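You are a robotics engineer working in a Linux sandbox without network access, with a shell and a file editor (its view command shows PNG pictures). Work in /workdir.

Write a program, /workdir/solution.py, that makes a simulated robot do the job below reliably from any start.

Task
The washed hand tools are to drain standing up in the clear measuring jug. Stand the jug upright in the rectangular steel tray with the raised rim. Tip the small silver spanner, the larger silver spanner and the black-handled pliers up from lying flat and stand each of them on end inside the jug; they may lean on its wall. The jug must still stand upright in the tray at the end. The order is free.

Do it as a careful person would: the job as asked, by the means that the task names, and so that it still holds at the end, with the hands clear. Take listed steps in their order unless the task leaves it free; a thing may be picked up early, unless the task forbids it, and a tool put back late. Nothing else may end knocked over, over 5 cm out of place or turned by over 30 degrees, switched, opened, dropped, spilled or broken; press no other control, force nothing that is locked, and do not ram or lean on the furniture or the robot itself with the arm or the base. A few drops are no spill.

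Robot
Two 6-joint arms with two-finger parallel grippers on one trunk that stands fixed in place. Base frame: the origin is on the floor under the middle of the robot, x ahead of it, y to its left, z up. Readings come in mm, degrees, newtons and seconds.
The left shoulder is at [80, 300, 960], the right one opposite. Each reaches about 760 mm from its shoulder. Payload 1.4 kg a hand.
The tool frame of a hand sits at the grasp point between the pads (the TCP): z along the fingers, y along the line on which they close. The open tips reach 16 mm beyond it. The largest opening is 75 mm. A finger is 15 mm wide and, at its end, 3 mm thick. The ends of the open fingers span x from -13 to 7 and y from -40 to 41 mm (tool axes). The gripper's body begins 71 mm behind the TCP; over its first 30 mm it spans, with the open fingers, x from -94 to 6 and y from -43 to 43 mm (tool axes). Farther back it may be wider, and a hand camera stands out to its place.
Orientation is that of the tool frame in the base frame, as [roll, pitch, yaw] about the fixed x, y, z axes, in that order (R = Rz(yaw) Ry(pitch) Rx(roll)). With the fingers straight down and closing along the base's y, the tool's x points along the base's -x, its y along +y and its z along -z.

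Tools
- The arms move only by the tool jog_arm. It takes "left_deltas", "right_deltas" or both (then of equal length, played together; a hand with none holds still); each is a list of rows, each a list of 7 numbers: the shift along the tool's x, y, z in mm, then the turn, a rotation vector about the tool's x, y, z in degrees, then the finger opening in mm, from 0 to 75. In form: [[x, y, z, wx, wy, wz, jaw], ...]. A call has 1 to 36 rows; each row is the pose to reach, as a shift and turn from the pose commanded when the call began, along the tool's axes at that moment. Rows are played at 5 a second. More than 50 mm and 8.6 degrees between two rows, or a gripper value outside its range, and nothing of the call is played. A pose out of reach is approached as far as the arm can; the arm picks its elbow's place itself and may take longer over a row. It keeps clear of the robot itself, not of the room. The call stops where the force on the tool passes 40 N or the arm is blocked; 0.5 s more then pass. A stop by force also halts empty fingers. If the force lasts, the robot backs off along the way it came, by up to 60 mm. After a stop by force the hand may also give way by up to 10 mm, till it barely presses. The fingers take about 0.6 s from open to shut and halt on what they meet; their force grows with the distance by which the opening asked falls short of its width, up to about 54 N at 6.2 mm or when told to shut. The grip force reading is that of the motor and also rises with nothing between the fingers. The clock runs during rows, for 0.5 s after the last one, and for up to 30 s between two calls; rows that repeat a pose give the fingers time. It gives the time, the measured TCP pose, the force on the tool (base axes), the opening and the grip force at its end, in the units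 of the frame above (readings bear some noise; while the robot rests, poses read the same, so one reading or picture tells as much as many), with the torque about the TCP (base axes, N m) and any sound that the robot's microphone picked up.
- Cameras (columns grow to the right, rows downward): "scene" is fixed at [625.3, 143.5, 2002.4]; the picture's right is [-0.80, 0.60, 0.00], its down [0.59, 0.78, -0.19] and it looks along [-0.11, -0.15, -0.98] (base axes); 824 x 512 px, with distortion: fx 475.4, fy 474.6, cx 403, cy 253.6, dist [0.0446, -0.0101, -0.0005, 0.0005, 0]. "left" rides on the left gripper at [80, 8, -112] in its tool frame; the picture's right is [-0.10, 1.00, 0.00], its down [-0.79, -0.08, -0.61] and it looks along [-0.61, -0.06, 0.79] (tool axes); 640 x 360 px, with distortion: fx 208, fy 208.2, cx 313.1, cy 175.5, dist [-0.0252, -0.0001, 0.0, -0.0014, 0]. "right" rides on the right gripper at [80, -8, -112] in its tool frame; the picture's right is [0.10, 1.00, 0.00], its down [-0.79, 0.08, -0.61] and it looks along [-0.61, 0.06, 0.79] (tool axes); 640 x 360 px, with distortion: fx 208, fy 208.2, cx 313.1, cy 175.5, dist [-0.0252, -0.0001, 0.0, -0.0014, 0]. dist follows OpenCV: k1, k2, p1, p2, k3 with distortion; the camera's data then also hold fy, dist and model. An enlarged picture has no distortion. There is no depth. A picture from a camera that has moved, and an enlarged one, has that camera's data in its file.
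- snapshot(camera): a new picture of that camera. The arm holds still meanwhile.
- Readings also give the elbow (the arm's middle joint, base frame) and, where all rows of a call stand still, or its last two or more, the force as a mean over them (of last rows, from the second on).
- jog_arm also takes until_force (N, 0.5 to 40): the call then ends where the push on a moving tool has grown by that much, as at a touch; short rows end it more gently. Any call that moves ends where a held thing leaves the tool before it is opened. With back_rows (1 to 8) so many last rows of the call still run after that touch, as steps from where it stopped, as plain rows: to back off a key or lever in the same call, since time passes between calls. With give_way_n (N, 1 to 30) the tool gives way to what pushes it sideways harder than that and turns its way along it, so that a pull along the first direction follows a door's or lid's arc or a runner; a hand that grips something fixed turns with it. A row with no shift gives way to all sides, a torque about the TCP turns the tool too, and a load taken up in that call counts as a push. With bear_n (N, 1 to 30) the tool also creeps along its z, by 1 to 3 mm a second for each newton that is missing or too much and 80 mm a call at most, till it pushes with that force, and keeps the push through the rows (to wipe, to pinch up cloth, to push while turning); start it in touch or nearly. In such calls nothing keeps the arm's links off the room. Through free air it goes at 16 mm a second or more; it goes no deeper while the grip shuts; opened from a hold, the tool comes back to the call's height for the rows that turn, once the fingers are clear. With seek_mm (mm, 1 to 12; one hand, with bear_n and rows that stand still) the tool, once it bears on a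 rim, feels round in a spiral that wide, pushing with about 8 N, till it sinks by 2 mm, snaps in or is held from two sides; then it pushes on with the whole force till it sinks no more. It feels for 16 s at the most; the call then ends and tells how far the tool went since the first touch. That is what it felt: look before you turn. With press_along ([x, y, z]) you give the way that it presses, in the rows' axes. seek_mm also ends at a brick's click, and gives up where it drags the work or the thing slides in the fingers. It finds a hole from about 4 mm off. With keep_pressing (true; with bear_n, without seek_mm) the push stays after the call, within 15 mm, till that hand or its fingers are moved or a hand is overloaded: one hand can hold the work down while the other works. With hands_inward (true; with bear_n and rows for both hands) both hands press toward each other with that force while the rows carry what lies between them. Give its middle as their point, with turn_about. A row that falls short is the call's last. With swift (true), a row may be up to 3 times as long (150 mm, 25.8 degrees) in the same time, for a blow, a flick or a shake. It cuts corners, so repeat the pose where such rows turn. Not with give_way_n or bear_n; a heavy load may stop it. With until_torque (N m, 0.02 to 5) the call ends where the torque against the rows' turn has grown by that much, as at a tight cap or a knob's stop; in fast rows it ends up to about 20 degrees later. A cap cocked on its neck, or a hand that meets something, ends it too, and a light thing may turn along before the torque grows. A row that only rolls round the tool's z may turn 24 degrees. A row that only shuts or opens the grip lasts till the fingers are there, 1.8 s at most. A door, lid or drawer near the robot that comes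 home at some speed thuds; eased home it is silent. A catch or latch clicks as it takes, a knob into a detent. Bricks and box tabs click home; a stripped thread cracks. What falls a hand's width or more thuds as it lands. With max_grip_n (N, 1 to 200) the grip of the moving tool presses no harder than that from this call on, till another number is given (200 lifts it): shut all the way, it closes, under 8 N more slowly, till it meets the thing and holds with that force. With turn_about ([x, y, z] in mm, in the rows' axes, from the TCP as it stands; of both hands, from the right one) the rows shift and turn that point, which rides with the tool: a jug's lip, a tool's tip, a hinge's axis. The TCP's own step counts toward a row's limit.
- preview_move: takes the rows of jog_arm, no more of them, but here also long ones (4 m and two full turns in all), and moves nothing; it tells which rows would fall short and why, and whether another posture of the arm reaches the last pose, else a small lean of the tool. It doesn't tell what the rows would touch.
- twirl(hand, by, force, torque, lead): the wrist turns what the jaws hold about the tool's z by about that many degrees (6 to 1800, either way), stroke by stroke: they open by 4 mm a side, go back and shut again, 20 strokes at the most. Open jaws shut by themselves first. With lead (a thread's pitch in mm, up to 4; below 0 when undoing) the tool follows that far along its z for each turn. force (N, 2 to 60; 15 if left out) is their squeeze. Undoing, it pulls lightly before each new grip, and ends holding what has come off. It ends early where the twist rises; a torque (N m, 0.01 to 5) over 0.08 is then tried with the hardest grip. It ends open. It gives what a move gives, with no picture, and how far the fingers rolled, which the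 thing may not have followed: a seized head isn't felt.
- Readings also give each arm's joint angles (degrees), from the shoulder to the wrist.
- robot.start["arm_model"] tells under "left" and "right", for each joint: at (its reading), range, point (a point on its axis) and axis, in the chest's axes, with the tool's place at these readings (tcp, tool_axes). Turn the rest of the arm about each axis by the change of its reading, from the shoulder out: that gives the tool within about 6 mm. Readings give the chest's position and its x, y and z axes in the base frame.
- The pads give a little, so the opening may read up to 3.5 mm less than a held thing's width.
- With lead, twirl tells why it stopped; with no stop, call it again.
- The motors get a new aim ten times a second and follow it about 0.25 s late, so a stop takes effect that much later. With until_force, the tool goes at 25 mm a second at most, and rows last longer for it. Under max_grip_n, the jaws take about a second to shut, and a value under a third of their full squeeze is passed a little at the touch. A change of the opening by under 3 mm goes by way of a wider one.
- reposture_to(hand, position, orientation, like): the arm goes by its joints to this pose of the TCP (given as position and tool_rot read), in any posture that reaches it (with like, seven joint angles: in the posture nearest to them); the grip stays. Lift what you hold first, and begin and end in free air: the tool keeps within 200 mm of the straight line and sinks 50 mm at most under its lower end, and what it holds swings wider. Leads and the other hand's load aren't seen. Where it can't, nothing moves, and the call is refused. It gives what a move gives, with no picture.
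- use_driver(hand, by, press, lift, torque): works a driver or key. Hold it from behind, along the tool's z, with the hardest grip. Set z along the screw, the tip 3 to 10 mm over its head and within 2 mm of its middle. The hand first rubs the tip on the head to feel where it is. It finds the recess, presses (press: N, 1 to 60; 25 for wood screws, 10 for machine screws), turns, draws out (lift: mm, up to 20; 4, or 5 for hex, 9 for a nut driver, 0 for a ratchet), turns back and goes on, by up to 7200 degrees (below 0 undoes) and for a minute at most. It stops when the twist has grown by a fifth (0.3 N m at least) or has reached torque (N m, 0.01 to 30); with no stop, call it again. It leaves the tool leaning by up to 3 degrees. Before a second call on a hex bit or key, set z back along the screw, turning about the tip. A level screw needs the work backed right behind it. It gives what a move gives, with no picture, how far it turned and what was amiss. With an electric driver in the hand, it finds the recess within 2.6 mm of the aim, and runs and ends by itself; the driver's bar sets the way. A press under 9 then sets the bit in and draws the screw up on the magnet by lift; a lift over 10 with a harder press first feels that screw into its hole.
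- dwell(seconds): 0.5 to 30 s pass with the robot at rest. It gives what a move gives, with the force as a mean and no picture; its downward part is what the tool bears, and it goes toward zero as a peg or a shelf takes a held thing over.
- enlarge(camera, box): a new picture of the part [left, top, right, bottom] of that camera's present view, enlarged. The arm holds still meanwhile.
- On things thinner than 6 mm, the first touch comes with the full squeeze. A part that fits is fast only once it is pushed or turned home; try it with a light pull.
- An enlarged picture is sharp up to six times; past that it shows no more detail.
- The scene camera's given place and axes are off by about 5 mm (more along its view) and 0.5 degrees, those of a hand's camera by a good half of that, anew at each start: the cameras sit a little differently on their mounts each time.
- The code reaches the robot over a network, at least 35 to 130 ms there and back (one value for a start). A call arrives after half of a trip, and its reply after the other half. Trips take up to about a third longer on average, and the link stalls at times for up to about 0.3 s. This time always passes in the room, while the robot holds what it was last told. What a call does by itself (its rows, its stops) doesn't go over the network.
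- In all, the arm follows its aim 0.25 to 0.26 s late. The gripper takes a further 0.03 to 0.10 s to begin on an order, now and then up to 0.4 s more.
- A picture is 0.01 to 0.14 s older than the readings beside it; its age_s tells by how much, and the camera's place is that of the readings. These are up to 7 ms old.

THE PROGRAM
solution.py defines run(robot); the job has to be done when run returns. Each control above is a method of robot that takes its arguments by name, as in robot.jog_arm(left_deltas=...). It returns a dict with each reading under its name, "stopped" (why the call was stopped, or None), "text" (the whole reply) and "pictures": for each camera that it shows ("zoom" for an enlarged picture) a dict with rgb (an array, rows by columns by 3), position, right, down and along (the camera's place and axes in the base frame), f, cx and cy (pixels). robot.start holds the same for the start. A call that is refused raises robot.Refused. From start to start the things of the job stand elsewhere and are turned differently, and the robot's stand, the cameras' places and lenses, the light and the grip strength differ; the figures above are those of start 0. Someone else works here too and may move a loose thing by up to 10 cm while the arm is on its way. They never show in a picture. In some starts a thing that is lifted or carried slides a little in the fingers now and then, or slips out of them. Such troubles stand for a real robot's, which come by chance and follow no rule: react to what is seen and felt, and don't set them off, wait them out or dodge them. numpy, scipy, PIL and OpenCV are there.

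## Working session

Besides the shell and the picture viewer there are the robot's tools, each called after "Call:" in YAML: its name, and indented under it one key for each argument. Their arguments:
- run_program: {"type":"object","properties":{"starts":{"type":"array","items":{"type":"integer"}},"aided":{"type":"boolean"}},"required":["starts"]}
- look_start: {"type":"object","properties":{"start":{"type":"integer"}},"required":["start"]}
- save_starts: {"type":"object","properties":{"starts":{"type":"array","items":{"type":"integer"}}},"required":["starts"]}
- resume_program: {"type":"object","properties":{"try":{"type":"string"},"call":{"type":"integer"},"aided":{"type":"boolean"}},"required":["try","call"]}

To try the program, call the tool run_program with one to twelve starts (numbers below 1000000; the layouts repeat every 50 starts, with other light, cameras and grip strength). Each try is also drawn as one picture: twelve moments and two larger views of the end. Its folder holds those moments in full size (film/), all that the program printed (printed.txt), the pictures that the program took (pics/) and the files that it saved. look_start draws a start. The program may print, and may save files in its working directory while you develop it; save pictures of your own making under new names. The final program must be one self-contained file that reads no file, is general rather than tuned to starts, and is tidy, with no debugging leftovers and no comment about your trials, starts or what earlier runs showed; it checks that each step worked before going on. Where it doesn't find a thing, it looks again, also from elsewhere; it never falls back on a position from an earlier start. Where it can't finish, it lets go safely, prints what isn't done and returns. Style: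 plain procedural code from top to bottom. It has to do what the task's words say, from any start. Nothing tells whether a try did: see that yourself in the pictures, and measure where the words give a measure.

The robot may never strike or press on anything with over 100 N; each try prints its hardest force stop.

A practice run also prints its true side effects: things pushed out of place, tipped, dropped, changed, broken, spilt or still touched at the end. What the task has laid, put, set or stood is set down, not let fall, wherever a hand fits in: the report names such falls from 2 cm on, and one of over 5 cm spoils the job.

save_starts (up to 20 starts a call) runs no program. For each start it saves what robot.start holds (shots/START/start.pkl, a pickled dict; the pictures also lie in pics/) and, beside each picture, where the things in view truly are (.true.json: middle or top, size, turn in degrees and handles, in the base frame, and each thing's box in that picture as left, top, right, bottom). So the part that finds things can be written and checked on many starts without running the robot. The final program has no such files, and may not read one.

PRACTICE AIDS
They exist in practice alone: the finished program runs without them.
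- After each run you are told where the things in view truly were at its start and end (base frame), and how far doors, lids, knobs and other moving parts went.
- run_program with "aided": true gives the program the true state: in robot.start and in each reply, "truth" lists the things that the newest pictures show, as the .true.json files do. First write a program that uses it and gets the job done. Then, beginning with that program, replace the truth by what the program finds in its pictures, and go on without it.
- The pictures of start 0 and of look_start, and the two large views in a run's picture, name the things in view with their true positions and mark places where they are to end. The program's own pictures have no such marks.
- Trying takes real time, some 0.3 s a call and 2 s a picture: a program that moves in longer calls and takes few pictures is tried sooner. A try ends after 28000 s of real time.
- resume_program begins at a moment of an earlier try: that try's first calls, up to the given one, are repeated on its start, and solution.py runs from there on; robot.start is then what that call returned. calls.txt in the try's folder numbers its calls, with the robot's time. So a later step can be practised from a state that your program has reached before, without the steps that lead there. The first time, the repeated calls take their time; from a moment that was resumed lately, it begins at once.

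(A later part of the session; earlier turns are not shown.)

```bash
cd /workdir; cat src/p1*.py src/p2*.py
```

```text
"""Stand the measuring jug in the tray, then stand two spanners and the pliers in the jug.

Lengths are in mm and angles in degrees. A pose is a pair (position, rotation matrix) in the
base frame; the place of a thing on the bench is (x, y, yaw).
"""
import cv2
import numpy as np
from scipy.fft import fft2, ifft2, next_fast_len
from scipy.ndimage import map_coordinates
from scipy.optimize import minimize
from scipy.spatial import cKDTree
from scipy.spatial.transform import Rotation

BENCH = 900.0
UP = np.array([0.0, 0.0, 1.0])
SIDE = {"left": 1.0, "right": -1.0}


# ---------------------------------------------------------------- geometry

def unit(v):
    v = np.asarray(v, float)
    return v / (np.linalg.norm(v, axis=-1, keepdims=True) + 1e-12)


def wrap(angle):
    return (angle + 180) % 360 - 180


def azimuth(v):
    return np.degrees(np.arctan2(v[1], v[0]))


def turn(vector):
    return Rotation.from_rotvec(vector, degrees=True).as_matrix()


def turn_vector(R):
    return Rotation.from_matrix(R).as_rotvec(degrees=True)


def rot_x(angle):
    c, s = np.cos(np.radians(angle)), np.sin(np.radians(angle))
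    return np.array([[1, 0, 0], [0, c, -s], [0, s, c]])


def rot_y(angle):
    c, s = np.cos(np.radians(angle)), np.sin(np.radians(angle))
    return np.array([[c, 0, s], [0, 1, 0], [-s, 0, c]])


def rot_z(angle):
    c, s = np.cos(np.radians(angle)), np.sin(np.radians(angle))
    return np.array([[c, -s, 0], [s, c, 0], [0, 0, 1]])


def on_bench(place):
    return np.array([place[0], place[1], BENCH]), rot_z(place[2])


def apply(pose, points):
    return np.asarray(points, float) @ pose[1].T + pose[0]


def chain(a, b):
    return a[0] + a[1] @ b[0], a[1] @ b[1]


def inverse(pose):
    return -pose[1].T @ pose[0], pose[1].T


def shifted(pose, shift):
    return pose[0] + shift, pose[1]


# ---------------------------------------------------------------- shapes of the things

JUG_HEIGHT, JUG_RIM, JUG_BASE = 145.0, 59.0, 49.7
JUG_FLOOR = 4.0
TRAY_HALF, TRAY_HEIGHT, TRAY_FLOOR = np.array([119.0, 89.0]), 18.0, 4.0


def arc(x, y, radius, z, start=0, end=360):
    a = np.radians(np.linspace(start, end, max(6, int(abs(end - start) / 6))))
    return np.c_[x + radius * np.cos(a), y + radius * np.sin(a), np.full(len(a), z)]


def polyline(points, z):
    return np.c_[np.array(points, float), np.full(len(points), z)]


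def outline(curves, step=2.0):
    """Evenly spaced points, their tangents and their weights along (curve, weight) pairs."""
    points, tangents, weights = [], [], []
    for curve, weight in curves:
        run = np.r_[0, np.cumsum(np.linalg.norm(np.diff(curve, axis=0), axis=1))]
        count = max(1, round(run[-1] / step))
        at = (np.arange(count) + 0.5) * run[-1] / count
        behind, ahead = (np.stack([np.interp(at + d, run, c) for c in curve.T], 1) for d in (-0.3, 0.3))
        points.append((behind + ahead) / 2)
        tangents.append(unit(ahead - behind))
        weights.append(np.full(count, float(weight)))
    return np.vstack(points), np.vstack(tangents), np.concatenate(weights)


def spanner_outline(ring, ring_out, ring_in, head, head_out, gap, half_widths, z):
    xs = [ring + 0.85 * ring_out, ring + ring_out + 8, head - head_out - 20, head - head_out - 8,
          head - 0.78 * head_out]
    mouth = np.degrees(np.arcsin(gap / head_out))
    curves = [(arc(ring, 0, ring_out, z + 1, 38, 322), 1), (arc(ring, 0, ring_in, z + 3), 1),
              (arc(head, 0, head_out, z, 15 + mouth, 140), 1), (arc(head, 0, head_out, z, 15 - mouth, -140), 1)]
    for s in (1, -1):
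        jaw = polyline([[-1, s * gap], [0.85 * head_out, s * gap]], z + 1) @ rot_z(15).T + [head, 0, 0]
        curves += [(polyline(np.c_[xs, s * np.array(half_widths)], z), 0.5), (jaw, 1)]
    return outline(curves)


HANDLE_A = np.array([[-88, 38.7], [-70, 38.7], [-60, 38.1], [-50, 36.1], [-40, 32.8], [-20, 24.3],
                     [0, 15.2], [13.5, 8.9]])
HANDLE_B = np.array([[-92.5, -12.3], [-80, -15.1], [-70, -17.1], [-60, -18.1], [-50, -18.2], [-40, -17.7],
                     [-20, -15.2], [0, -11.6], [13, -9.2]])


def pliers_outline():
    curves = [(arc(38.2, 0, 8.4, 9), 1)]
    for middle in (HANDLE_A, HANDLE_B):
        across = 5 * unit(np.gradient(middle, axis=0)) @ [[0, 1], [-1, 0]]
        one, other = middle + across, middle - across
        curves += [(polyline(one, 6), 0.7), (polyline(other, 6), 0.7),
                   (polyline([one[0], other[0]], 6), 2), (polyline([one[-1], other[-1]], 7), 1)]
    for edge in ([[14.4, 10.4], [30, 5]], [[12, 4.7], [22, 0.5]], [[12, -5.2], [30, 3.5]],
                 [[15, -10.9], [31, -5]], [[44, 7], [49.5, 8.4], [80, 4.7]], [[44, -7.4], [49.5, -7.9], [78, -4.5]],
                 [[80, 3.1], [87, 3.2]], [[78.5, -3], [86, -3.2]], [[55, 0], [78, 0]]):
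        curves.append((polyline(edge, 7), 1))
    return outline(curves)


def tray_outline(eye=None):
    """The tray's rim; with the eye's place in its frame, also the foot of the walls that face the eye."""
    corners = [arc(*(signs * (TRAY_HALF - 12)), 12, TRAY_HEIGHT - 1, 90 * i, 90 * i + 90)
               for i, signs in enumerate(np.array([[1, 1], [-1, 1], [-1, -1], [1, -1]]))]
    points, tangents, weights = outline([(np.vstack(corners + [corners[0][:1]]), 1)], 5)
    inward = np.cross(UP, tangents)
    facing = ((eye - points) * inward).sum(1) > 0 if eye is not None else np.zeros(len(points), bool)
    foot = points + 6.5 * inward - 10.5 * UP
    return np.vstack([points, foot[facing]]), np.vstack([tangents, tangents[facing]]), np.r_[weights, weights[facing]]


def jug_outline(eye=None):
    """The jug's edges, its handle toward +x; with the eye's place in its frame, also its flanks."""
    spout = [[-41.7, 41.7], [-56, 23.5], [-67, 9.5], [-71, 3], [-71, -3], [-67, -9.5], [-56, -23.5], [-41.7, -41.7]]
    curves = [(arc(0, 0, JUG_RIM, JUG_HEIGHT - 1, -135, 135), 1), (polyline(spout, JUG_HEIGHT - 1), 1.5),
              (arc(0, 0, JUG_BASE, 3), 0.7), (arc(0, 0, 45, JUG_FLOOR), 0.3)]
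    curves += [(polyline([[62, y], [88, y]], 133), 2) for y in (11, -11)]
    if eye is not None:
        bar = np.array([94.0, 0, 0])
        section = np.array([6.5, 11, 0])
        across = section * unit(section * np.cross(UP, eye - bar))
        curves += [(bar + s * across + np.outer([35, 120], UP), 0.5) for s in (1, -1)]
        reach = JUG_BASE + (JUG_RIM - JUG_BASE) * eye[2] / JUG_HEIGHT
        if np.hypot(eye[0], eye[1]) > 1.1 * reach:
            spread = np.degrees(np.arccos(reach / np.hypot(eye[0], eye[1])))
            flank = np.array([[JUG_BASE, 0, 5], [JUG_RIM - 2, 0, 120]])
            curves += [(flank @ rot_z(azimuth(eye) + s * spread).T, 0.5) for s in (1, -1)]
    return outline(curves, 4)


OUTLINES = {
    "small spanner": spanner_outline(-62.3, 8.2, 5.7, 61, 11.5, 5.1, [5.2, 4.5, 5.4, 6.3, 7.4], 3.5),
    "large spanner": spanner_outline(-76.2, 10.8, 7.3, 75, 15, 6.6, [6.9, 6.1, 7.2, 8.3, 9.7], 4.5),
    "pliers": pliers_outline(),
    "tray": tray_outline(),
    "jug": jug_outline(),
}
TOOLS = ("small spanner", "large spanner", "pliers")


def shape_of(name, flipped=False):
    """The outline of a thing; a flipped tool lies on its other face."""
    points, tangents, weights = OUTLINES[name]
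    mirror = [1, -1 if flipped else 1, 1]
    return points * mirror, tangents * mirror, weights


# ---------------------------------------------------------------- pictures

def project(picture, points):
    """Pixel places of points; those behind the camera or far to its side land outside the picture."""
    d = np.asarray(points, float) - picture["position"]
    depth = np.maximum(d @ picture["along"], 1e-3)
    x, y = np.clip(d @ picture["right"] / depth, -2.4, 2.4), np.clip(d @ picture["down"] / depth, -2, 2)
    if "dist" in picture:
        k1, k2, p1, p2, k3 = picture["dist"]
        r = np.minimum(x * x + y * y, 4)
        gain = 1 + r * (k1 + r * (k2 + r * k3))
        x, y = x * gain + 2 * p1 * x * y + p2 * (r + 2 * x * x), y * gain + p1 * (r + 2 * y * y) + 2 * p2 * x * y
    return np.stack([picture["cx"] + picture["f"] * x, picture["cy"] + picture.get("fy", picture["f"]) * y], -1)


def visible(picture, pixels, border=3):
    """Which of these pixels lie in the picture and are not hidden by the robot."""
    rows, columns = picture["rgb"].shape[:2]
    seen = ((pixels >= border) & (pixels < [columns - border, rows - border])).all(-1)
    if "hidden" in picture:
        seen[seen] = ~picture["hidden"][tuple(pixels[seen][:, ::-1].astype(int).T)]
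    return seen


def log_grey(picture):
    return np.log(picture["rgb"].astype(np.float32).mean(2) + 12)


def edge_field(grey, valid=None, blur=1.0):
    """Edge directions as complex numbers of doubled angle, of length 1 at clear edges."""
    grey = cv2.GaussianBlur(grey, (0, 0), blur)
    slope = cv2.Sobel(grey, cv2.CV_32F, 1, 0) + 1j * cv2.Sobel(grey, cv2.CV_32F, 0, 1)
    valid = np.ones(grey.shape, bool) if valid is None else valid
    size = np.abs(slope).astype(np.float32)
    nearby = cv2.resize(cv2.medianBlur(size[::6, ::6].copy(), 5), size.shape[::-1])
    noise = 2.5 * np.minimum(nearby, np.median(size[valid])) + 0.008
    return (-slope ** 2 / (size ** 2 + noise ** 2) * valid).astype(np.complex64)


def smooth(field, sigma):
    return cv2.GaussianBlur(field.real.copy(), (0, 0), sigma) + 1j * cv2.GaussianBlur(field.imag.copy(), (0, 0), sigma)


def edges(picture, spread):
    """The picture's edge field, spread over so many pixels."""
    cache = picture.setdefault("edges", {})
    if 0 not in cache:
        cache[0] = edge_field(log_grey(picture))
    if spread not in cache:
        cache[spread] = smooth(cache[0], spread)
    return cache[spread]


def match(picture, shape, pose, spread):
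    """How well the picture's edges follow the shape at this pose: about 0 by chance, 1 at best."""
    points, tangents, weights = shape
    pixels = project(picture, apply(pose, points))
    step = project(picture, apply(pose, points + 0.3 * tangents)) - pixels
    seen = visible(picture, pixels)
    direction = np.exp(-2j * np.arctan2(step[seen, 1], step[seen, 0]))
    found = map_coordinates(edges(picture, spread), pixels[seen, ::-1].T, order=1)
    least_seen = picture.get("least seen", 0.6) * weights.sum()
    return float((found * direction).real @ weights[seen] / max(weights[seen].sum(), least_seen))


def best_fit(score, scales, spreads, draws=0, pull=0.002):
    """The parameters near zero, of about these sizes, that give the best score(parameters, spread)."""
    scales = np.array(scales, float)
    starts = np.vstack([np.zeros(len(scales)), np.random.default_rng(0).normal(size=(draws, len(scales)))])
    ranked = sorted(starts, key=lambda s: pull * s @ s - score(s * scales, spreads[0]))
    results = []
    for x in ranked[:3]:
        for spread in spreads:
            simplex = x + np.vstack([np.zeros(len(x)), np.eye(len(x))]) * 0.4 * (spread + 0.5) / (spreads[0] + 0.5)
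            result = minimize(lambda s: pull * s @ s - score(s * scales, spread), x, method="Nelder-Mead",
                              options={"initial_simplex": simplex, "xatol": 0.02, "fatol": 1e-3})
            x = result.x
        results.append((result.fun, x * scales))
    x = min(results, key=lambda r: r[0])[1]
    return x, score(x, spreads[-1])


# ---------------------------------------------------------------- finding things

AREA = np.array([[270.0, -680.0], [830.0, 680.0]])
CELL = 2


def plan_field(pictures, height):
    """The edge field of a level plane over the work area, rows along y and columns along x."""
    xs, ys = (np.arange(low, high) for low, high in AREA.T)
    grid = np.stack([*np.meshgrid(xs, ys), np.full((len(ys), len(xs)), height)], -1)
    total, cover = 0, 1e-6
    for picture in pictures:
        pixels = project(picture, grid).astype(np.float32)
        valid = visible(picture, pixels, 5)
        if valid.any():
            grey = cv2.remap(log_grey(picture), pixels, None, cv2.INTER_LINEAR, borderMode=cv2.BORDER_REPLICATE)
            total, cover = total + edge_field(grey, valid), cover + valid
    field = smooth(total / cover + np.zeros(grid.shape[:2], np.complex64), 1.2)
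    return field[::CELL, ::CELL]


def search(pictures, name, flipped=False, count=5, fields=None):
    """The places in the work area where the pictures look most like the thing, best first."""
    points, tangents, weights = shape_of(name, flipped)
    fields = {} if fields is None else fields
    layers = np.where(points[:, 2] > 100, JUG_HEIGHT - 3, np.where(points[:, 2] > 15, TRAY_HEIGHT, 4))
    columns, rows = ((AREA[1] - AREA[0]) / CELL).astype(int)
    size = next_fast_len(rows + 40), next_fast_len(columns + 40)
    for layer in set(layers) - set(fields):
        fields[layer] = fft2(plan_field(pictures, BENCH + layer).astype(np.complex64), size)
    best, best_yaw = np.full((rows, columns), -1.0), np.zeros((rows, columns))
    for yaw in np.arange(0, 180 if name == "tray" else 360, 6 if name == "jug" else 3):
        cells = np.round(points @ rot_z(yaw).T / CELL).astype(int)
        directions = np.exp(2j * np.radians(azimuth(tangents.T) + yaw)) * weights / weights.sum()
        spectrum = 0
        for layer in set(layers):
            stamp, part = np.zeros(size, np.complex64), layers == layer
            np.add.at(stamp, (cells[part, 1], cells[part, 0]), directions[part])
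            spectrum = spectrum + fields[layer] * fft2(stamp).conj()
        score = ifft2(spectrum).real[:rows, :columns]
        best_yaw[score > best] = yaw
        best = np.maximum(best, score)
    found = []
    for _ in range(count):
        row, column = np.unravel_index(best.argmax(), best.shape)
        found.append((best[row, column], np.r_[AREA[0] + CELL * np.array([column, row]), best_yaw[row, column]]))
        best[max(row - 5, 0):row + 6, max(column - 5, 0):column + 6] = -1
    return found


def refine(picture, name, place, flipped=False, reach=(2.5, 2.5, 2.0), draws=0):
    """How well the thing fits the picture near this place, and where best; its size may be a little off."""
    shape, sight = shape_of(name, flipped), on_bench(place)[0] - picture["position"]
    if name == "jug":
        shape = jug_outline(apply(inverse(on_bench(place)), picture["position"]))

    def score(x, spread):
        return match(picture, shape, shifted(on_bench(place + x[:3]), x[3] * sight), spread)

    x, fit = best_fit(score, (*reach, 0.009), (3, 1), draws)
    return fit, place + x[:3]
```

```bash
cd /workdir; cat src/p3*.py src/p4*.py
```

```text
# ---------------------------------------------------------------- the arms

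JOINT_LOW = np.array([-148.0, -88.0, 30.0, -88.0, 2.0, -118.0])
JOINT_HIGH = np.array([173.0, 118.0, 175.0, 88.0, 178.0, 118.0])
UPPER_ARM, FOREARM, WRIST, TCP = 264.0, np.array([-60.0, 0, 245.0]), 73.8, np.array([44.0, 0, 166.6])
MAST = np.zeros(3)
PARKED = np.array([-70.0, -15.0, 95.0, 70.0, 90.0, 0.0])


def arm_base(hand):
    return np.array([60.0, 300.0 * SIDE[hand], 960.0])


def forward(hand, q):
    """The pose of the hand at these six joint angles."""
    s = SIDE[hand]
    heading = rot_z(-s * q[0])
    R = rot_y(q[1] + q[2] + q[3])
    wrist = [20, 0, 0] + UPPER_ARM * rot_y(q[1])[:, 2] + rot_y(q[1] + q[2]) @ FOREARM + WRIST * R[:, 2]
    R = heading @ R @ rot_x(-s * (q[4] - 90)) @ rot_z(-s * q[5])
    return arm_base(hand) + heading @ wrist + R @ TCP, R


def backward(hand, pose):
    """The joint angles for a pose of the hand, or None where the arm is too short."""
    s = SIDE[hand]
    wrist = pose[0] - pose[1] @ TCP - arm_base(hand)
    heading = azimuth(wrist)
    M = rot_z(-heading) @ pose[1]
    pitch = np.arctan2(M[0, 2], M[2, 2]) % (2 * np.pi)
    out, up = np.hypot(wrist[0], wrist[1]) - 20 - WRIST * np.sin(pitch), wrist[2] - WRIST * np.cos(pitch)
    span, forearm = np.hypot(out, up), np.hypot(FOREARM[0], FOREARM[2])
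    if not 100 < span < UPPER_ARM + forearm:
        return None
    shoulder = np.arctan2(out, up) - np.arccos((span ** 2 + UPPER_ARM ** 2 - forearm ** 2) / (2 * UPPER_ARM * span))
    elbow = (np.arccos((span ** 2 - UPPER_ARM ** 2 - forearm ** 2) / (2 * UPPER_ARM * forearm))
             + np.arctan2(-FOREARM[0], FOREARM[2]))
    swing, roll = np.pi / 2 + s * np.arcsin(M[1, 2]), -s * np.arctan2(M[1, 0], M[1, 1])
    return np.r_[-s * heading, np.degrees([shoulder, elbow, pitch - shoulder - elbow, swing, roll])]


def new_arm(hand):
    """An arm's state: its calibration, the pose last commanded, the opening and the last reply."""
    return {"hand": hand, "offsets": np.zeros(6), "shift": np.zeros(3), "aim": None, "jaw": 75.0, "reply": None}


def true_pose(arm, q):
    return shifted(forward(arm["hand"], q + arm["offsets"]), arm["shift"])


def joints_for(arm, pose):
    q = backward(arm["hand"], shifted(pose, -arm["shift"]))
    return None if q is None else q - arm["offsets"]


def slack(arm, pose):
    """By how many degrees the tightest joint is short of its end at this pose."""
    q = joints_for(arm, pose)
    return -99.0 if q is None else float(np.minimum(q - JOINT_LOW, JOINT_HIGH - q).min())


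def read_joints(arm):
    return np.delete(np.array(arm["reply"][arm["hand"] + "_joint angles"]), 2)


def hand_pose(arm):
    return true_pose(arm, read_joints(arm))


def finger_points(opening, side):
    sections = [(16, -5, 3), (4, -16, 5), (-8, -27, 8), (-20, -38, 11), (-32, -50, 15), (-48, -70, 20),
                (-60, -100, 25), (-70, -100, 25)]
    return np.array([[x, side * (opening / 2 + d), z] for z, back, thickness in sections
                     for x in np.linspace(6.5, back, int((6.5 - back) / 25) + 2) for d in (0, thickness)])


PALM = np.array([[x, y, z] for x in (7, -25, -60, -95) for y in (-43, -20, 0, 20, 43) for z in (-68, -90)], float)
MOTORS = np.vstack([arc(-44, 0, 31, z)[:-1:7] for z in (-115, -150, -195)])
CAMERA = np.array([[x, y, z] for x, z in ((107, -124), (88, -139), (93, -104), (74, -119), (45, -112), (15, -112))
                   for y in (-20, 0, 20)], float)


def hand_points(opening):
    return np.vstack([finger_points(opening, 1), finger_points(opening, -1), PALM, MOTORS, CAMERA])


def covered(picture, bodies):
    """The mask of the pixels that these convex bodies, each given by points, cover in a picture."""
    mask = np.zeros(picture["rgb"].shape[:2], np.uint8)
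    for points in bodies:
        cv2.fillConvexPoly(mask, cv2.convexHull(project(picture, points).astype(np.int32)), 1)
    return cv2.dilate(mask, np.ones((11, 11), np.uint8)) > 0


def gripper_bodies(opening):
    return [finger_points(opening, 1), finger_points(opening, -1), np.vstack([PALM, MOTORS[:9]])]


def moved_picture(picture, motion):
    """The same picture, its camera's pose changed by a rigid motion."""
    axes = {axis: motion[1] @ picture[axis] for axis in ("right", "down", "along")}
    return {**picture, **axes, "position": apply(motion, picture["position"])}


def hand_view(picture, hand, q, opening):
    """A hand camera's picture with the camera given in the tool frame and the hand masked out."""
    view = moved_picture(picture, inverse(forward(hand, q)))
    return {**view, "q": q, "edges": {}, "hidden": covered(view, gripper_bodies(opening))}


# ---------------------------------------------------------------- calibration of a hand

def straight_lines(view):
    """The picture's straight edges, as normals of their planes of sight (tool axes) and lengths."""
    grey = (255 * (view["rgb"].mean(2) / 255) ** 0.55).astype(np.uint8)
    ends = cv2.createLineSegmentDetector(cv2.LSD_REFINE_STD, 0.8, 0.6, 1.2).detect(grey)[0].reshape(-1, 2, 2)
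    lengths = np.linalg.norm(ends[:, 0] - ends[:, 1], axis=1)
    middles = np.clip(ends.mean(1), 0, np.array(grey.shape[::-1]) - 1).astype(int)
    keep = (lengths > 16) & ~view["hidden"][middles[:, 1], middles[:, 0]]
    lens = np.array([[view["f"], 0, view["cx"]], [0, view["fy"], view["cy"]], [0, 0, 1]])
    flat = cv2.undistortPoints(ends[keep].reshape(-1, 1, 2).astype(float), lens, np.array(view["dist"], float))
    rays = flat.reshape(-1, 2, 2) @ np.array([view["right"], view["down"]]) + view["along"]
    return unit(np.cross(rays[:, 0], rays[:, 1])), lengths[keep]


def calibrate_turn(arm, views, tray_yaw):
    """Joint offsets with which the straight edges run along the room's and the tray's axes."""
    directions = np.hstack([np.eye(3), rot_z(tray_yaw)[:, :2]])
    lines = [straight_lines(view) for view in views]
    lengths = np.concatenate([line[1] for line in lines])
    spread = np.array([[0.8, 0, 0, 0], [0, 0.3, 0, 0], [0, 0.3, 0, 0], [0, 2.4, 0, 0], [0, 0, 2.5, 0], [0, 0, 0, 4.0]])

    def score(x, tolerance):
        normals = np.vstack([line[0] @ forward(arm["hand"], view["q"] + spread @ x)[1].T
                             for view, line in zip(views, lines)])
        miss = np.abs(normals @ directions).min(1) / (0.004 * tolerance + 0.25 / lengths)
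        return np.average(np.exp(-0.5 * miss ** 2), weights=np.minimum(lengths, 100))

    x, fit = best_fit(score, np.ones(4), (5, 2.5, 1), draws=600)
    return spread @ x, fit


def seen_near(view, pose, things):
    """One shape, in the base frame, of all the edges of the things near a hand at this pose."""
    parts = []
    for name, thing in things.items():
        frame = on_bench(thing["place"])
        eye = apply(chain(inverse(frame), pose), view["position"])
        points, tangents, weights = tray_outline(eye) if name == "tray" else shape_of(name, thing["flipped"])
        share = 3 if name == "tray" else 1
        parts.append((apply(frame, points), tangents @ frame[1].T, share * weights / weights.sum()))
    points, tangents, weights = (np.concatenate(part) for part in zip(*parts))
    near = np.linalg.norm(points - pose[0], axis=1) < 350
    return points[near], tangents[near], weights[near]


def calibrate(arm, views, things):
    """Sets the arm's joint offsets and shift so that its views agree with the scene; gives the fit."""
    offsets, turn_fit = calibrate_turn(arm, views, things["tray"]["place"][2])
    shapes = [seen_near(view, forward(arm["hand"], view["q"] + offsets), things) for view in views]

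    def varied(x):
        return {**arm, "shift": x[:3], "offsets": offsets + [x[3], x[4], x[5], x[6] - x[4] - x[5], x[7], x[8]]}

    def score(x, spread):
        trial = varied(np.r_[x, np.zeros(9 - len(x))])
        return np.mean([match(view, shape, inverse(true_pose(trial, view["q"])), spread)
                        for view, shape in zip(views, shapes)])

    shift, _ = best_fit(score, (12, 12, 10), (4, 2, 1), draws=900)
    x, fit = best_fit(lambda x, spread: score(x + np.r_[shift, np.zeros(6)], spread),
                      (5, 5, 3, 0.25, 0.6, 0.6, 0.25, 0.25, 0.25), (2.5, 1))
    arm.update(varied(x + np.r_[shift, np.zeros(6)]))
    return turn_fit, fit


# ---------------------------------------------------------------- room to move

def box_distance(points, low, high):
    beyond = np.maximum(np.array(low) - points, points - np.array(high))
    return np.linalg.norm(np.maximum(beyond, 0), axis=1) + np.minimum(beyond.max(1), 0)


def jug_distance(points, place):
    """Distances from the jug's wall, handle and spout."""
    p = apply(inverse(on_bench(place)), points) - TRAY_FLOOR * UP
    radius = np.interp(p[:, 2], [0, JUG_HEIGHT], [JUG_BASE, JUG_RIM])
    wall = np.hypot(np.hypot(p[:, 0], p[:, 1]) - radius, np.maximum(p[:, 2] - JUG_HEIGHT, 0))
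    handle, spout = box_distance(p, (60, -11, 28), (101, 11, 138)), box_distance(p, (-72, -14, 125), (-60, 14, 145))
    return np.minimum.reduce([wall, handle, spout])


def tray_distance(points, place):
    """Distances from the tray's rim."""
    p = apply(inverse(on_bench(place)), points)
    aside = box_distance(p[:, :2], 2 - TRAY_HALF, TRAY_HALF - 2)
    return np.hypot(aside, np.maximum(p[:, 2] - TRAY_HEIGHT, 0)) - 3


def tool_points(name, thing):
    return shape_of(name, thing["flipped"])[0][::3]


def tool_distance(points, name, thing, pose):
    return cKDTree(tool_points(name, thing)).query(apply(inverse(pose), points), distance_upper_bound=80)[0].min() - 3


def clearance(world, points, names):
    """The least distance between these points and the named things."""
    things, least = world["things"], 999.0
    for name in names:
        if name in TOOLS and name in things:
            least = min(least, tool_distance(points, name, things[name], on_bench(things[name]["place"])))
        elif name in world["standing"] and "jug" in things:
            thing = world["standing"][name]
            pose = chain(on_bench(things["jug"]["place"]), thing["pose"])
            least = min(least, tool_distance(points, name, thing, pose))
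        elif name in things:
            least = min(least, (jug_distance if name == "jug" else tray_distance)(points, things[name]["place"]).min())
    return least


def all_but(*names):
    return [name for name in OUTLINES if name not in names]


def open_space(world, points, floor, names):
    """The least distance from the things, from a level and from the back and the ends of the bench."""
    back = box_distance(points, (world["edge"] + 420, -2000, 0), (2000, 2000, BENCH + 300))
    ends = box_distance(np.abs(points), (world["edge"], 720, 0), (2000, 2000, BENCH + 100))
    return min(clearance(world, points, names), points[:, 2].min() - floor, back.min(), ends.min())


# ---------------------------------------------------------------- moving an arm

def eased(start, path):
    """The same path with shorter steps at its ends, so that the soft joints swing less."""
    speeds = np.minimum(1, np.minimum(np.arange(1, len(path) + 5), np.arange(len(path) + 4, 0, -1)) / 5)
    along = np.cumsum(speeds) / speeds.sum() * len(path)
    return np.stack([np.interp(along, np.arange(len(path) + 1), joint) for joint in np.vstack([start, path]).T], 1)


def play(robot, arm, path, opening=None):
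    """Moves the arm through these joint angles; False where it was stopped on the way."""
    hand = arm["hand"]
    arm["jaw"] = arm["jaw"] if opening is None else float(opening)
    while len(path):
        back = inverse(forward(hand, arm["aim"]))
        turned = [np.linalg.norm(turn_vector(back[1] @ forward(hand, q)[1])) > 130 for q in path[:32]]
        count = (turned + [True]).index(True)
        part, path = eased(arm["aim"], path[:count]) if count > 1 else path[:1], path[count:]
        steps = [chain(back, forward(hand, q)) for q in part]
        rows = [[*map(float, p), *map(float, turn_vector(R)), arm["jaw"]] for p, R in steps]
        arm["reply"], arm["aim"] = robot.jog_arm(**{hand + "_deltas": rows}), part[-1]
        if arm["reply"]["stopped"]:
            arm["aim"] = read_joints(arm)
            return False
    return True


def joint_steps(hand, start, goal, step=35):
    """Joint angles from the start to the goal, so close that the hand makes short, even steps."""
    poses = [forward(hand, q) for q in np.linspace(start, goal, 9)]
    need = max(max(np.linalg.norm(a[0] - b[0]) / step, np.linalg.norm(turn_vector(a[1].T @ b[1])) / 6)
               for a, b in zip(poses, poses[1:]))
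    return list(np.linspace(start, goal, int(8 * need) + 2)[1:])


def steps_through(arm, waypoints, step=35):
    waypoints = [arm["aim"], *waypoints]
    legs = [(a, b) for a, b in zip(waypoints, waypoints[1:]) if np.abs(a - b).max() > 0.01]
    return [q for a, b in legs for q in joint_steps(arm["hand"], a, b, step)] or [waypoints[-1]]


def within_reach(arm, pose, most=60):
    """The pose itself or, where the arm needs it, the pose with the fingers leaning outward."""
    axis = unit(np.cross(pose[0] - arm_base(arm["hand"]), UP))
    for lean in range(most):
        leaning = pose[0], turn(axis * lean) @ pose[1]
        if slack(arm, leaning) > 0.5:
            return leaning
    return None


def aimed_pose(arm):
    return true_pose(arm, arm["aim"])


def poses_between(start, goal, count):
    twist = turn_vector(goal[1] @ start[1].T)
    return [(start[0] + t * (goal[0] - start[0]), turn(t * twist) @ start[1]) for t in np.arange(1, count + 1) / count]


def follow(robot, arm, poses, step=20, opening=None):
    """Moves the hand through these poses; False where one is out of reach or the move was stopped."""
    poses = [within_reach(arm, pose) for pose in poses]
    if any(pose is None for pose in poses):
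        return False
    return play(robot, arm, steps_through(arm, [joints_for(arm, pose) for pose in poses], step), opening)


def move(robot, arm, pose, step=20, opening=None):
    """Moves the hand to a pose along a straight line."""
    start = aimed_pose(arm)
    count = int(np.linalg.norm(pose[0] - start[0]) / step) + 1
    return follow(robot, arm, poses_between(start, pose, count), step + 1, opening)


def move_by(robot, arm, shift, step=20):
    return move(robot, arm, shifted(aimed_pose(arm), shift), step)


def grip_width(arm):
    return arm["reply"][arm["hand"] + "_grip_width"]


def holding(arm):
    return arm["jaw"] == 0 and grip_width(arm) > 2.5


def set_jaws(robot, arm, opening):
    play(robot, arm, [arm["aim"]], opening)


def lag(arm):
    """Where the hand is, counted from where it was told to be."""
    return hand_pose(arm)[0] - aimed_pose(arm)[0]


def lower_to_touch(robot, arm, lowest, press, highest=np.inf):
    """Goes down in short steps till the hand stays so far above its command; False where it felt nothing.

    Above the highest place for a touch, only a firm stop counts: the joints' friction feels like a light one.
    """
    heights = [hand_pose(arm)[0][2]]
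    while heights[-1] > lowest and lag(arm)[2] < press + 12 and move_by(robot, arm, -4 * UP):
        heights.append(hand_pose(arm)[0][2])
        if len(heights) > 2 and heights[-3] - heights[-1] < 3 and lag(arm)[2] > press and heights[-1] < highest:
            return True
    return lag(arm)[2] >= press + 12


def let_go(robot, arm):
    """Sets down whatever the hand still holds, right where it is, and lifts the hand off it."""
    if holding(arm):
        lower_to_touch(robot, arm, BENCH, 6)
        set_jaws(robot, arm, 40)
        move_by(robot, arm, 65 * UP, 12)


def route(world, arm, goal, floor, load):
    """Waypoints to the goal on which the hand and its load stay clear, raised no more than needed."""
    points = np.vstack([hand_points(arm["jaw"]), *([load[1]] if load else [])])
    names = all_but(load[0]) if load else all_but()
    ends = [true_pose(arm, q) for q in (arm["aim"], goal)]
    end_room = [open_space(world, apply(pose, points), floor, names) for pose in ends]

    def shortfall(q):
        pose = true_pose(arm, q)
        near_ends = [room - 6 + 0.25 * np.linalg.norm(pose[0] - end[0]) for room, end in zip(end_room, ends)]
        return min(45 if load else 30, *near_ends) - open_space(world, apply(pose, points), floor, names)

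    raises, raising = (0, 6, 12, 20, 30, 42, 60, 80), np.array([0, 0.6, 0.7, 0, 0, 0])
    best = np.inf, None
    for first, last in sorted(((a, b) for a in raises for b in raises), key=sum):
        waypoints = [np.maximum(q - up * raising, JOINT_LOW + 1) for q, up in ((arm["aim"], first), (goal, last))]
        worst = max(shortfall(q) for q in steps_through(arm, waypoints + [goal]))
        best = min(best, (worst, waypoints + [goal]), key=lambda b: b[0])
        if worst <= 0:
            break
    return best[1]


def travel(robot, world, arm, pose, floor=BENCH, load=None, opening=None):
    """Takes the hand to a pose round the things; a load is (name, its points in the tool frame)."""
    pose = within_reach(arm, pose)
    if pose is None:
        return False
    waypoints = route(world, arm, joints_for(arm, pose), floor, load)
    return play(robot, arm, steps_through(arm, waypoints, 25 if load else 40), opening)


def settle_parked(robot, arm):
    """Sets the arm's command to the parked pose outright, which clears any error left by a stop."""
    position, R = forward(arm["hand"], PARKED)
    angles = Rotation.from_matrix(R).as_euler("xyz", degrees=True)
    arm["reply"] = robot.reposture_to(hand=arm["hand"], position=position.tolist(), orientation=angles.tolist())
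    arm["aim"] = PARKED


def park(robot, world, arm):
    """Takes the empty hand up and out of the scene camera's view of the bench."""
    if arm["aim"] is not PARKED:
        travel(robot, world, arm, true_pose(arm, PARKED), BENCH + JUG_HEIGHT)
        settle_parked(robot, arm)


def clear_hands(robot, world):
    for arm in world["arms"].values():
        let_go(robot, arm)
    for arm in sorted(world["arms"].values(), key=lambda arm: arm["jaw"]):
        park(robot, world, arm)


def first_parking(robot, arms):
    rows = [[10 * i, 0, -30 * i, 0, 0, 0, 75] for i in range(1, 5)]
    for hand, arm in arms.items():
        if robot.start[hand + "_position"][2] < BENCH + 100:
            robot.jog_arm(**{hand + "_deltas": rows})
        settle_parked(robot, arm)
```

```bash
cd /workdir; cat src/p5*.py src/p6*.py
```

```text
# ---------------------------------------------------------------- looking at the bench

LEAST_FIT = {"tray": 0.6, "jug": 0.44, "large spanner": 0.54, "small spanner": 0.56, "pliers": 0.5}
LEAST_FIT_IN_TRAY = 0.3
LEAST_CROSSWISE_FIT = {"large spanner": 0.35, "small spanner": 0.38, "pliers": 0.12}


def zoom(robot, world, point, width):
    """An enlarged scene picture round a point, about so many mm wide."""
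    scene = world["scene"]
    size = np.array(scene["rgb"].shape[1::-1], float)
    half = size / 2 * min(1, width * scene["f"] / ((point - scene["position"]) @ scene["along"]) / size[0])
    middle = np.clip(project(scene, point), half, size - half)
    return robot.enlarge(camera="scene", box=[int(v) for v in (*(middle - half), *(middle + half))])["pictures"]["zoom"]


def zoom_on(robot, world, name, place):
    height = JUG_HEIGHT / 2 if name == "jug" else 0
    return zoom(robot, world, on_bench(place)[0] + height * UP, {"tray": 480, "jug": 400}.get(name, 330))


def hand_picture(robot, arm):
    """A new picture of the hand's camera, with the camera given in the tool frame."""
    hand = arm["hand"]
    picture = robot.snapshot(camera=hand)["pictures"][hand]
    return hand_view(picture, hand, read_joints(arm), grip_width(arm))


def viewpoint(world, arm, target, roll):
    """A pose above the height of the jug from which the hand's camera looks at the target."""
    heading = azimuth(target - arm_base(arm["hand"]))
    for distance in (190, 230, 270, 320, 380):
        for pitch in range(165, 110, -5):
            R = rot_z(heading - 0.2 * roll) @ rot_y(pitch) @ rot_z(roll)
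            pose = target - R @ [25, 0, distance], R
            if slack(arm, pose) > 4 and open_space(world, apply(pose, hand_points(75)), BENCH + JUG_HEIGHT, TOOLS) > 25:
                return pose
    return None


def views_of(robot, world, arm, targets):
    """Hand camera pictures of these (point, roll) pairs."""
    views = []
    for target, roll in targets:
        pose = viewpoint(world, arm, target, roll)
        if pose is not None and travel(robot, world, arm, pose, floor=BENCH + JUG_HEIGHT, opening=75):
            views.append(hand_picture(robot, arm))
    park(robot, world, arm)
    return views


def least_fit(world, name):
    """The fit at which a thing counts as found; tools standing in the jug hide some of its edges."""
    return LEAST_FIT[name] - (0.035 * len(world["standing"]) if name == "jug" else 0)


def fits_in_tray(world, place):
    """Whether the jug, at this place, stands inside the tray's rim."""
    if "tray" not in world["things"]:
        return False
    middle = apply(inverse(on_bench(world["things"]["tray"]["place"])), on_bench(place)[0])
    return bool((np.abs(middle[:2]) < TRAY_HALF - JUG_BASE - 12).all())


def impossible(world, name, place, flipped):
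    """Whether a thing here would be off the bench or in another thing, or the filled jug far from the tray."""
    if world["edge seen"] and place[0] < world["edge"] - 5:
        return True
    things, points = world["things"], apply(on_bench(place), shape_of(name, flipped)[0][::8])
    if name == "jug" and world["standing"] and "tray" in things:
        return np.linalg.norm(place[:2] - things["tray"]["place"][:2]) > 150
    if name not in TOOLS:
        return False
    if "jug" in things and np.linalg.norm(points[:, :2] - things["jug"]["place"][:2], axis=1).min() < JUG_BASE - 12:
        return True
    others = [other for other in TOOLS if other != name and other in things]
    return np.mean([clearance(world, point[None], others) < 3 for point in points]) > 0.5


def has_ends(picture, name, place, flipped):
    """Whether a tool's crosswise edges show too; any long straight thing would match the others."""
    points, tangents, weights = shape_of(name, flipped)
    crosswise = points, tangents, weights * tangents[:, 1] ** 2
    return name not in TOOLS or match(picture, crosswise, on_bench(place), 1) > LEAST_CROSSWISE_FIT[name]


def best_find(world, name, pictures, closer_look, fields):
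    """The thing where the pictures suggest it and a closer look bears it out, or None.

    The clear jug may be faint against the bright tray, but nothing else there resembles it.
    """
    faces = (False, True) if name in TOOLS else (False,)
    guesses = [(score, place, flipped) for flipped in faces
               for score, place in search(pictures, name, flipped, 10, fields)]
    guesses = sorted((g for g in guesses if not impossible(world, name, *g[1:])), key=lambda g: -g[0])
    best = None
    for score, place, flipped in guesses[:8]:
        least = LEAST_FIT_IN_TRAY if name == "jug" and fits_in_tray(world, place) else least_fit(world, name)
        if score > 0.5 * least and (best is None or score > best["fit"] - 0.2):
            picture = closer_look(place)
            fit, place = refine(picture, name, place, flipped)
            if fit > (best["fit"] if best else least) and has_ends(picture, name, place, flipped):
                best = {"place": place, "flipped": flipped, "fit": fit, "doubts": 0}
    return best


def find_edge(world, tiles):
    """The bench's front edge: the last long line across the view in front of the middles of all the things."""
    front = min(thing["place"][0] for thing in world["things"].values())
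    field = plan_field(tiles, BENCH).real
    middle = len(field) // 2
    lines = -np.median(field[middle - 200:middle + 200].reshape(8, 50, -1).mean(1), axis=0)
    xs = AREA[0, 0] + CELL * np.arange(len(lines))
    lines[xs > front] = 0
    peaks = (lines > max(0.15, 0.35 * lines.max())) & (lines >= np.roll(lines, 1)) & (lines >= np.roll(lines, -1))
    return float(xs[peaks].max()) if peaks.any() else front - 30


def missing(world):
    return [name for name in LEAST_FIT if name not in world["things"] and name not in world["standing"]]


def survey(robot, world):
    """Brings the places of the things up to date from the scene camera; drops those not seen."""
    things, tiles, fields = world["things"], [], {}
    for name, thing in list(things.items()):
        picture = zoom_on(robot, world, name, thing["place"])
        fit, place = max((refine(picture, name, thing["place"], thing["flipped"], reach, draws)
                          for reach, draws in (((5, 5, 4), 300), ((16, 16, 12), 2500))), key=lambda found: found[0])
        unmoved = np.abs(place - thing["place"]).max() < 2
        if fit > (0.75 if unmoved else 1) * max(least_fit(world, name), thing["fit"] - 0.1 if name in TOOLS else 0):
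            thing.update(place=place, doubts=thing["doubts"] if unmoved else 0)
        else:
            del things[name]
    for name in missing(world):
        tiles = tiles or [zoom(robot, world, np.array([560, y, BENCH]), 820) for y in (-400, -130, 130, 400)]
        found = best_find(world, name, tiles, lambda place: zoom_on(robot, world, name, place), fields)
        if found:
            things[name] = found
    if tiles and things and not world["edge seen"]:
        world["edge"], world["edge seen"] = find_edge(world, tiles), True


def look_around(robot, world, arms):
    """Looks through the hands' cameras for the things that the scene camera does not show."""
    for hand, arm in arms.items():
        if missing(world):
            spots = [(110, 440), (240, 380), (110, 260), (240, 190), (90, 40), (230, 10)]
            targets = [(np.array([world["edge"] + x, SIDE[hand] * y, BENCH]), 0) for x, y in spots]
            pictures = [moved_picture(view, true_pose(arm, view["q"])) for view in views_of(robot, world, arm, targets)]
            for name in missing(world):
                finds = [best_find(world, name, [picture], lambda place: picture, {}) for picture in pictures]
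                if any(finds):
                    world["things"][name] = max(filter(None, finds), key=lambda found: found["fit"])


def calibrate_hand(robot, world, arm):
    """Calibrates a hand on the tray and the tools, with other views again where the fit is poor."""
    side = SIDE[arm["hand"]]
    for rolls in ((-80, 0, 80), (-50, 30, 100), (-100, -25, 55)):
        if "tray" not in world["things"]:
            break
        before = {name: thing["place"] for name, thing in world["things"].items() if name != "jug"}
        targets = [(on_bench(before["tray"])[0], roll) for roll in rolls]
        spanners = [on_bench(before[name])[0] for name in TOOLS[:2] if name in before]
        targets += [(point, roll) for point, roll in zip(spanners, (95, -95)) if point[1] * side > 0]
        views = views_of(robot, world, arm, targets)
        survey(robot, world)
        still = {name: thing for name, thing in world["things"].items()
                 if name in before and np.linalg.norm(thing["place"][:2] - before[name][:2]) < 4}
        if "tray" in still and len(views) >= 2 and calibrate(arm, views, still)[1] > 0.3:
            return True
    return False


def doubted_before(thing):
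    """Notes a doubt about a thing's place; True where an earlier doubt has proved groundless."""
    thing["doubts"] += 1
    return thing["doubts"] > 1


def still_there(robot, world, arm, name):
    """Whether the scene camera, looking past the arm, still shows the jug or the tray in its place."""
    thing, pose = world["things"][name], hand_pose(arm)
    wrist = apply(pose, -TCP) + arc(0, 0, 60, 0)
    elbow = np.array(arm["reply"][arm["hand"] + "_elbow"]) + arc(0, 0, 60, 0)
    bodies = [apply(pose, body) for body in (*gripper_bodies(arm["jaw"]), MOTORS, CAMERA)]
    picture = zoom_on(robot, world, name, thing["place"])
    picture.update({"hidden": covered(picture, bodies + [np.vstack([wrist, elbow, bodies[3]])]), "least seen": 0.3})
    fit = refine(picture, name, thing["place"], reach=(1, 1, 1))[0]
    return fit > 0.55 * least_fit(world, name) or doubted_before(thing)


def seen_from_hand(robot, arm, name, thing, pose):
    """How well the hand's camera finds a lying tool, and the pose at it as a steep enough view corrects it."""
    picture, shape = placed_picture(robot, arm), shape_of(name, thing["flipped"])

    def varied(x):
        return shifted(on_bench(thing["place"] + x[:3]), x[3] * UP)

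    x, fit = best_fit(lambda x, spread: match(picture, shape, varied(x), spread), (6, 6, 1.5, 7), (4, 2, 1), 900)
    seen = chain(varied(x), chain(inverse(on_bench(thing["place"])), pose))
    sight = unit(apply(seen, [0, 0, 16]) - picture["position"])
    return fit, shifted(seen, -x[3] * sight / sight[2]) if sight[2] < -0.8 else pose


def side_viewpoint(world, arm, heading, keep_off):
    """A pose from which the hand's camera looks over the jug, square to a heading and away from a point; or None."""
    jug = on_bench(world["things"]["jug"]["place"])[0]
    for aside in (0, 15, -15, 30, -30, 45, -45):
        for distance in (360, 410, 320):
            for pitch, roll in ((pitch, roll) for roll in (0, 15, -15, 30, -30) for pitch in (125, 135, 115, 145)):
                R = rot_z(heading - 90 * SIDE[arm["hand"]] + aside) @ rot_y(pitch) @ rot_z(roll)
                pose = jug - R @ [45, -200 * R[2, 1], distance], R
                points = apply(pose, hand_points(75))
                apart = min(np.linalg.norm((points - point)[:, :2], axis=1).min() for point in (keep_off, MAST))
                if apart > 180 and slack(arm, pose) > 4 and open_space(world, points, BENCH + 80, all_but()) > 40:
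                    return pose
    return None


def placed_picture(robot, arm):
    """A new picture of the hand's camera, with the camera given in the base frame."""
    return moved_picture(hand_picture(robot, arm), hand_pose(arm))


def novelty(empty, picture, usable):
    """How surely each pixel shows something that the same camera's empty view does not, from 0 to 1."""
    old, new = (cv2.GaussianBlur(np.log(p["rgb"].astype(np.float32) + 12), (0, 0), 0.7) for p in (empty, picture))
    for _ in range(3):
        slopes, change = np.stack(np.gradient((old + new).mean(2) / 2)[::-1], -1), (new - old).mean(2)
        still = usable & (np.abs(change) < 0.3)
        creep = np.linalg.lstsq(slopes[still], -change[still], rcond=None)[0]
        old = cv2.warpAffine(old, np.c_[np.eye(2), creep], old.shape[1::-1], flags=cv2.INTER_CUBIC,
                             borderMode=cv2.BORDER_REPLICATE)
    change = new - old - np.median((new - old)[usable], axis=0)
    size = np.maximum(np.abs(change.mean(2)), 1.5 * np.ptp(change, axis=2))
    texture = cv2.GaussianBlur(np.hypot(*np.gradient(old.mean(2))), (0, 0), 1.5)
    return size ** 2 / (size ** 2 + (0.08 + 2.5 * texture) ** 2)


def hanging_grip(empty, picture, arm, name, thing, grip):
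    """How well two side views, without and with the held tool, show it; and the grip as the tool has turned."""
    hand, lying, pivot = hand_pose(arm), inverse(grip["pose"]), np.array([0, 0, 14.0])
    hidden = picture["hidden"] | covered(picture, [apply(hand, body) for body in (*gripper_bodies(10), MOTORS, CAMERA)])
    nearby = covered(picture, [hand[0] + 170 * np.vstack([np.eye(3), -np.eye(3)])]) & ~hidden
    if not nearby.any():
        return 0.0, grip
    new = novelty(empty, picture, nearby) * ~hidden
    narrow = {spread: cv2.GaussianBlur(new, (0, 0), spread) - cv2.GaussianBlur(new, (0, 0), 8) for spread in (2, 0.8)}
    points = shape_of(name, thing["flipped"])[0][::2]
    points = points[np.linalg.norm(apply(lying, points) - pivot, axis=1) > 25]

    def turned(x):
        R = rot_y(-x[0]) @ turn((grip["roll"] + x[1]) * lying[1][:, 0])
        return chain((pivot - R @ pivot, R), lying)

    def score(x, spread):
        seen = apply(chain(hand, turned(x)), points) + x[2] * picture["right"] + x[3] * picture["down"]
        return map_coordinates(narrow[spread], project(picture, seen)[:, ::-1].T, order=1).mean()

    x, fit = best_fit(score, (16, 4, 6, 4), (2, 0.8), 3000, 0.004)
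    return fit, {**grip, "pose": inverse(turned(x))}


def newly_lying(robot, world, name, before, after):
    """The tool where it lies flat in the second of two pictures but not in the first, or None."""
    found = best_find(world, name, [after], lambda place: zoom_on(robot, world, name, place), {})
    if found and refine(before, name, found["place"], found["flipped"])[0] < 0.65 * found["fit"]:
        return found
    return None


def change_in_jug(before, after, place):
    """The area of the jug, in square mm, that looks different in two pictures of the same view."""
    body = np.vstack([arc(0, 0, JUG_BASE, 0), arc(0, 0, JUG_RIM, JUG_HEIGHT)])
    inside = covered(before, [apply(on_bench(place), body)])
    changed = np.abs(cv2.GaussianBlur(log_grey(after) - log_grey(before), (0, 0), 2)) > 0.15
    return (changed & inside).sum() * (np.linalg.norm(on_bench(place)[0] - before["position"]) / before["f"]) ** 2


# ---------------------------------------------------------------- the jug

JUG_LIFT, PINCH_OPENING = 40.0, 50.0


def grasp_turn(heading, tilt, roll):
    """Fingers down, tool x toward the heading; then tilted toward the heading and rolled about it."""
    return rot_z(heading) @ rot_x(roll) @ rot_y(-tilt) @ rot_x(180)


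def jug_in_tray(world):
    return "jug" in world["things"] and fits_in_tray(world, world["things"]["jug"]["place"])


def reach_to_spare(arm, pose):
    """The slack of the joints from a little under this pose to a little over it."""
    return min(slack(arm, shifted(pose, height * UP)) for height in (-15, 20))


def pinch_pose(angle, way, tilt):
    """The hand in the jug's frame: a finger on each side of the wall, the tips 21 mm under the rim."""
    taper = np.degrees(np.arctan2(JUG_RIM - JUG_BASE, JUG_HEIGHT))
    R = grasp_turn(90 * way, -tilt, way * taper)
    ahead = (21 * np.tan(np.radians(tilt)) - 11.5 * np.cos(np.radians(tilt))) / 2
    corner = np.array([JUG_RIM - 3, -way * ahead, JUG_HEIGHT - 21])
    return chain((np.zeros(3), rot_z(angle)), (corner - R @ [6.5, 0, 16], R))


def pinches(world, arm):
    """The ways to pinch the jug's wall, as (merit, pinch); steep fingers are the better ones."""
    jug = on_bench(world["things"]["jug"]["place"])
    found = []
    for angle in (*range(40, 131, 10), *range(-40, -131, -10)):
        for way in (1, -1):
            for tilt in (34, 44, 54, 61, 67, 72):
                pinch = pinch_pose(angle, way, tilt)
                pose = chain(jug, pinch)
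                spare = min(10, reach_to_spare(arm, pose))
                if spare > 2:
                    spare = min(spare, clearance(world, apply(pose, PALM), all_but()) - 5,
                                clearance(world, apply(pose, CAMERA), all_but()) - 14,
                                clearance(world, apply(pose, hand_points(PINCH_OPENING)), TOOLS))
                if spare > 2:
                    found.append((spare - 0.25 * max(tilt - 44, 0) - 0.1 * max(abs(abs(angle) - 85) - 25, 0), pinch))
    return found


def settings(world, arm, pinch, yaw):
    """The places in the tray for the jug held so, as (merit, place): central and handy for the tools' arm."""
    tray = on_bench(world["things"]["tray"]["place"])
    tools_side = sum(thing["place"][1] for name, thing in world["things"].items() if name in TOOLS)
    shoulder = arm_base("left" if tools_side >= 0 else "right")
    own_shoulder, found = arm_base(arm["hand"]), []
    for toward, shift in ((shoulder, 0), (shoulder, 25), (shoulder, 60), (own_shoulder, 20), (own_shoulder, 40)):
        middle = apply(tray, np.clip(shift * unit(toward - tray[0]) @ tray[1], [-42, -14, 0], [42, 14, 0]))
        merit = -0.1 * np.linalg.norm(middle - tray[0]) - 0.2 * max(np.linalg.norm(middle - shoulder) - 625, 0)
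        for twist in range(-130, 131, 10):
            place = np.r_[middle[:2], yaw + twist]
            spare = reach_to_spare(arm, chain(on_bench(place), pinch))
            if spare > 2 and middle[0] > min(world["edge"] + 55, tray[0][0] - 1):
                handle = max(abs(wrap(place[2] - azimuth(middle - shoulder))) - 70, 0)
                found.append((merit + min(spare, 10) - 0.06 * handle - 0.02 * abs(twist), place))
    return found


def carry_poses(start, goal, pinch):
    lifted = [shifted(on_bench(place), JUG_LIFT * UP) for place in (start, goal)]
    count = int(max(np.linalg.norm((goal - start)[:2]) / 18, abs(goal[2] - start[2]) / 5)) + 1
    return [chain(pose, pinch) for pose in [lifted[0], *poses_between(*lifted, count)]]


def plan_jug(world, arm):
    """The best pinch and place in the tray, or None."""
    start = world["things"]["jug"]["place"]
    plans = [(merit + more, pinch, goal) for merit, pinch in pinches(world, arm)
             for more, goal in settings(world, arm, pinch, start[2])]
    for _, pinch, goal in sorted(plans, key=lambda plan: -plan[0]):
        if all(within_reach(arm, pose, 7) for pose in carry_poses(start, goal, pinch)):
            return pinch, goal
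    return None


def carry_jug(robot, world, arm, pinch, goal):
    """Sets the pinched jug down in the tray or else back in its place; gives what went wrong, or None."""
    jug, trouble = world["things"]["jug"], None
    grasped = hand_pose(arm)[0][2]
    move_by(robot, arm, JUG_LIFT * UP, 10)
    if holding(arm):
        move_by(robot, arm, (grasped + JUG_LIFT - hand_pose(arm)[0][2]) * UP, 10)
    lead = aimed_pose(arm)[0][2] - BENCH - pinch[0][2] - JUG_LIFT
    way = [shifted(pose, lead * UP) for pose in carry_poses(jug["place"], goal, pinch)]
    arrived = holding(arm) and follow(robot, arm, way[1:])
    if holding(arm) and not (arrived and still_there(robot, world, arm, "tray")):
        trouble = "the tray is no longer where it was seen" if arrived else "the jug met something"
        passed = np.argmin([np.linalg.norm(pose[0] - aimed_pose(arm)[0]) for pose in way])
        follow(robot, arm, way[passed::-1])
    if holding(arm):
        move_by(robot, arm, (grasped + 14 - hand_pose(arm)[0][2]) * UP, 6)
        lower_to_touch(robot, arm, grasped - 15, 5)
    if not holding(arm):
        return "the jug slipped out of the fingers"
    jug["place"] = jug["place"] if trouble else goal
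    return trouble


def move_jug(robot, world, arm, pinch, goal):
    """Takes the jug by its wall into the tray; gives what went wrong, or None."""
    grasp = chain(on_bench(world["things"]["jug"]["place"]), pinch)
    if not travel(robot, world, arm, shifted(grasp, 65 * UP), BENCH + JUG_HEIGHT, opening=PINCH_OPENING):
        return "the hand did not get to the jug"
    if not still_there(robot, world, arm, "jug"):
        return "the jug is no longer where it was seen"
    if move(robot, arm, grasp, 12) and lag(arm)[2] < 13:
        set_jaws(robot, arm, 0)
    trouble = carry_jug(robot, world, arm, pinch, goal) if holding(arm) else "the fingers missed the jug's wall"
    set_jaws(robot, arm, 30)
    move_by(robot, arm, 65 * UP, 12)
    return trouble
```

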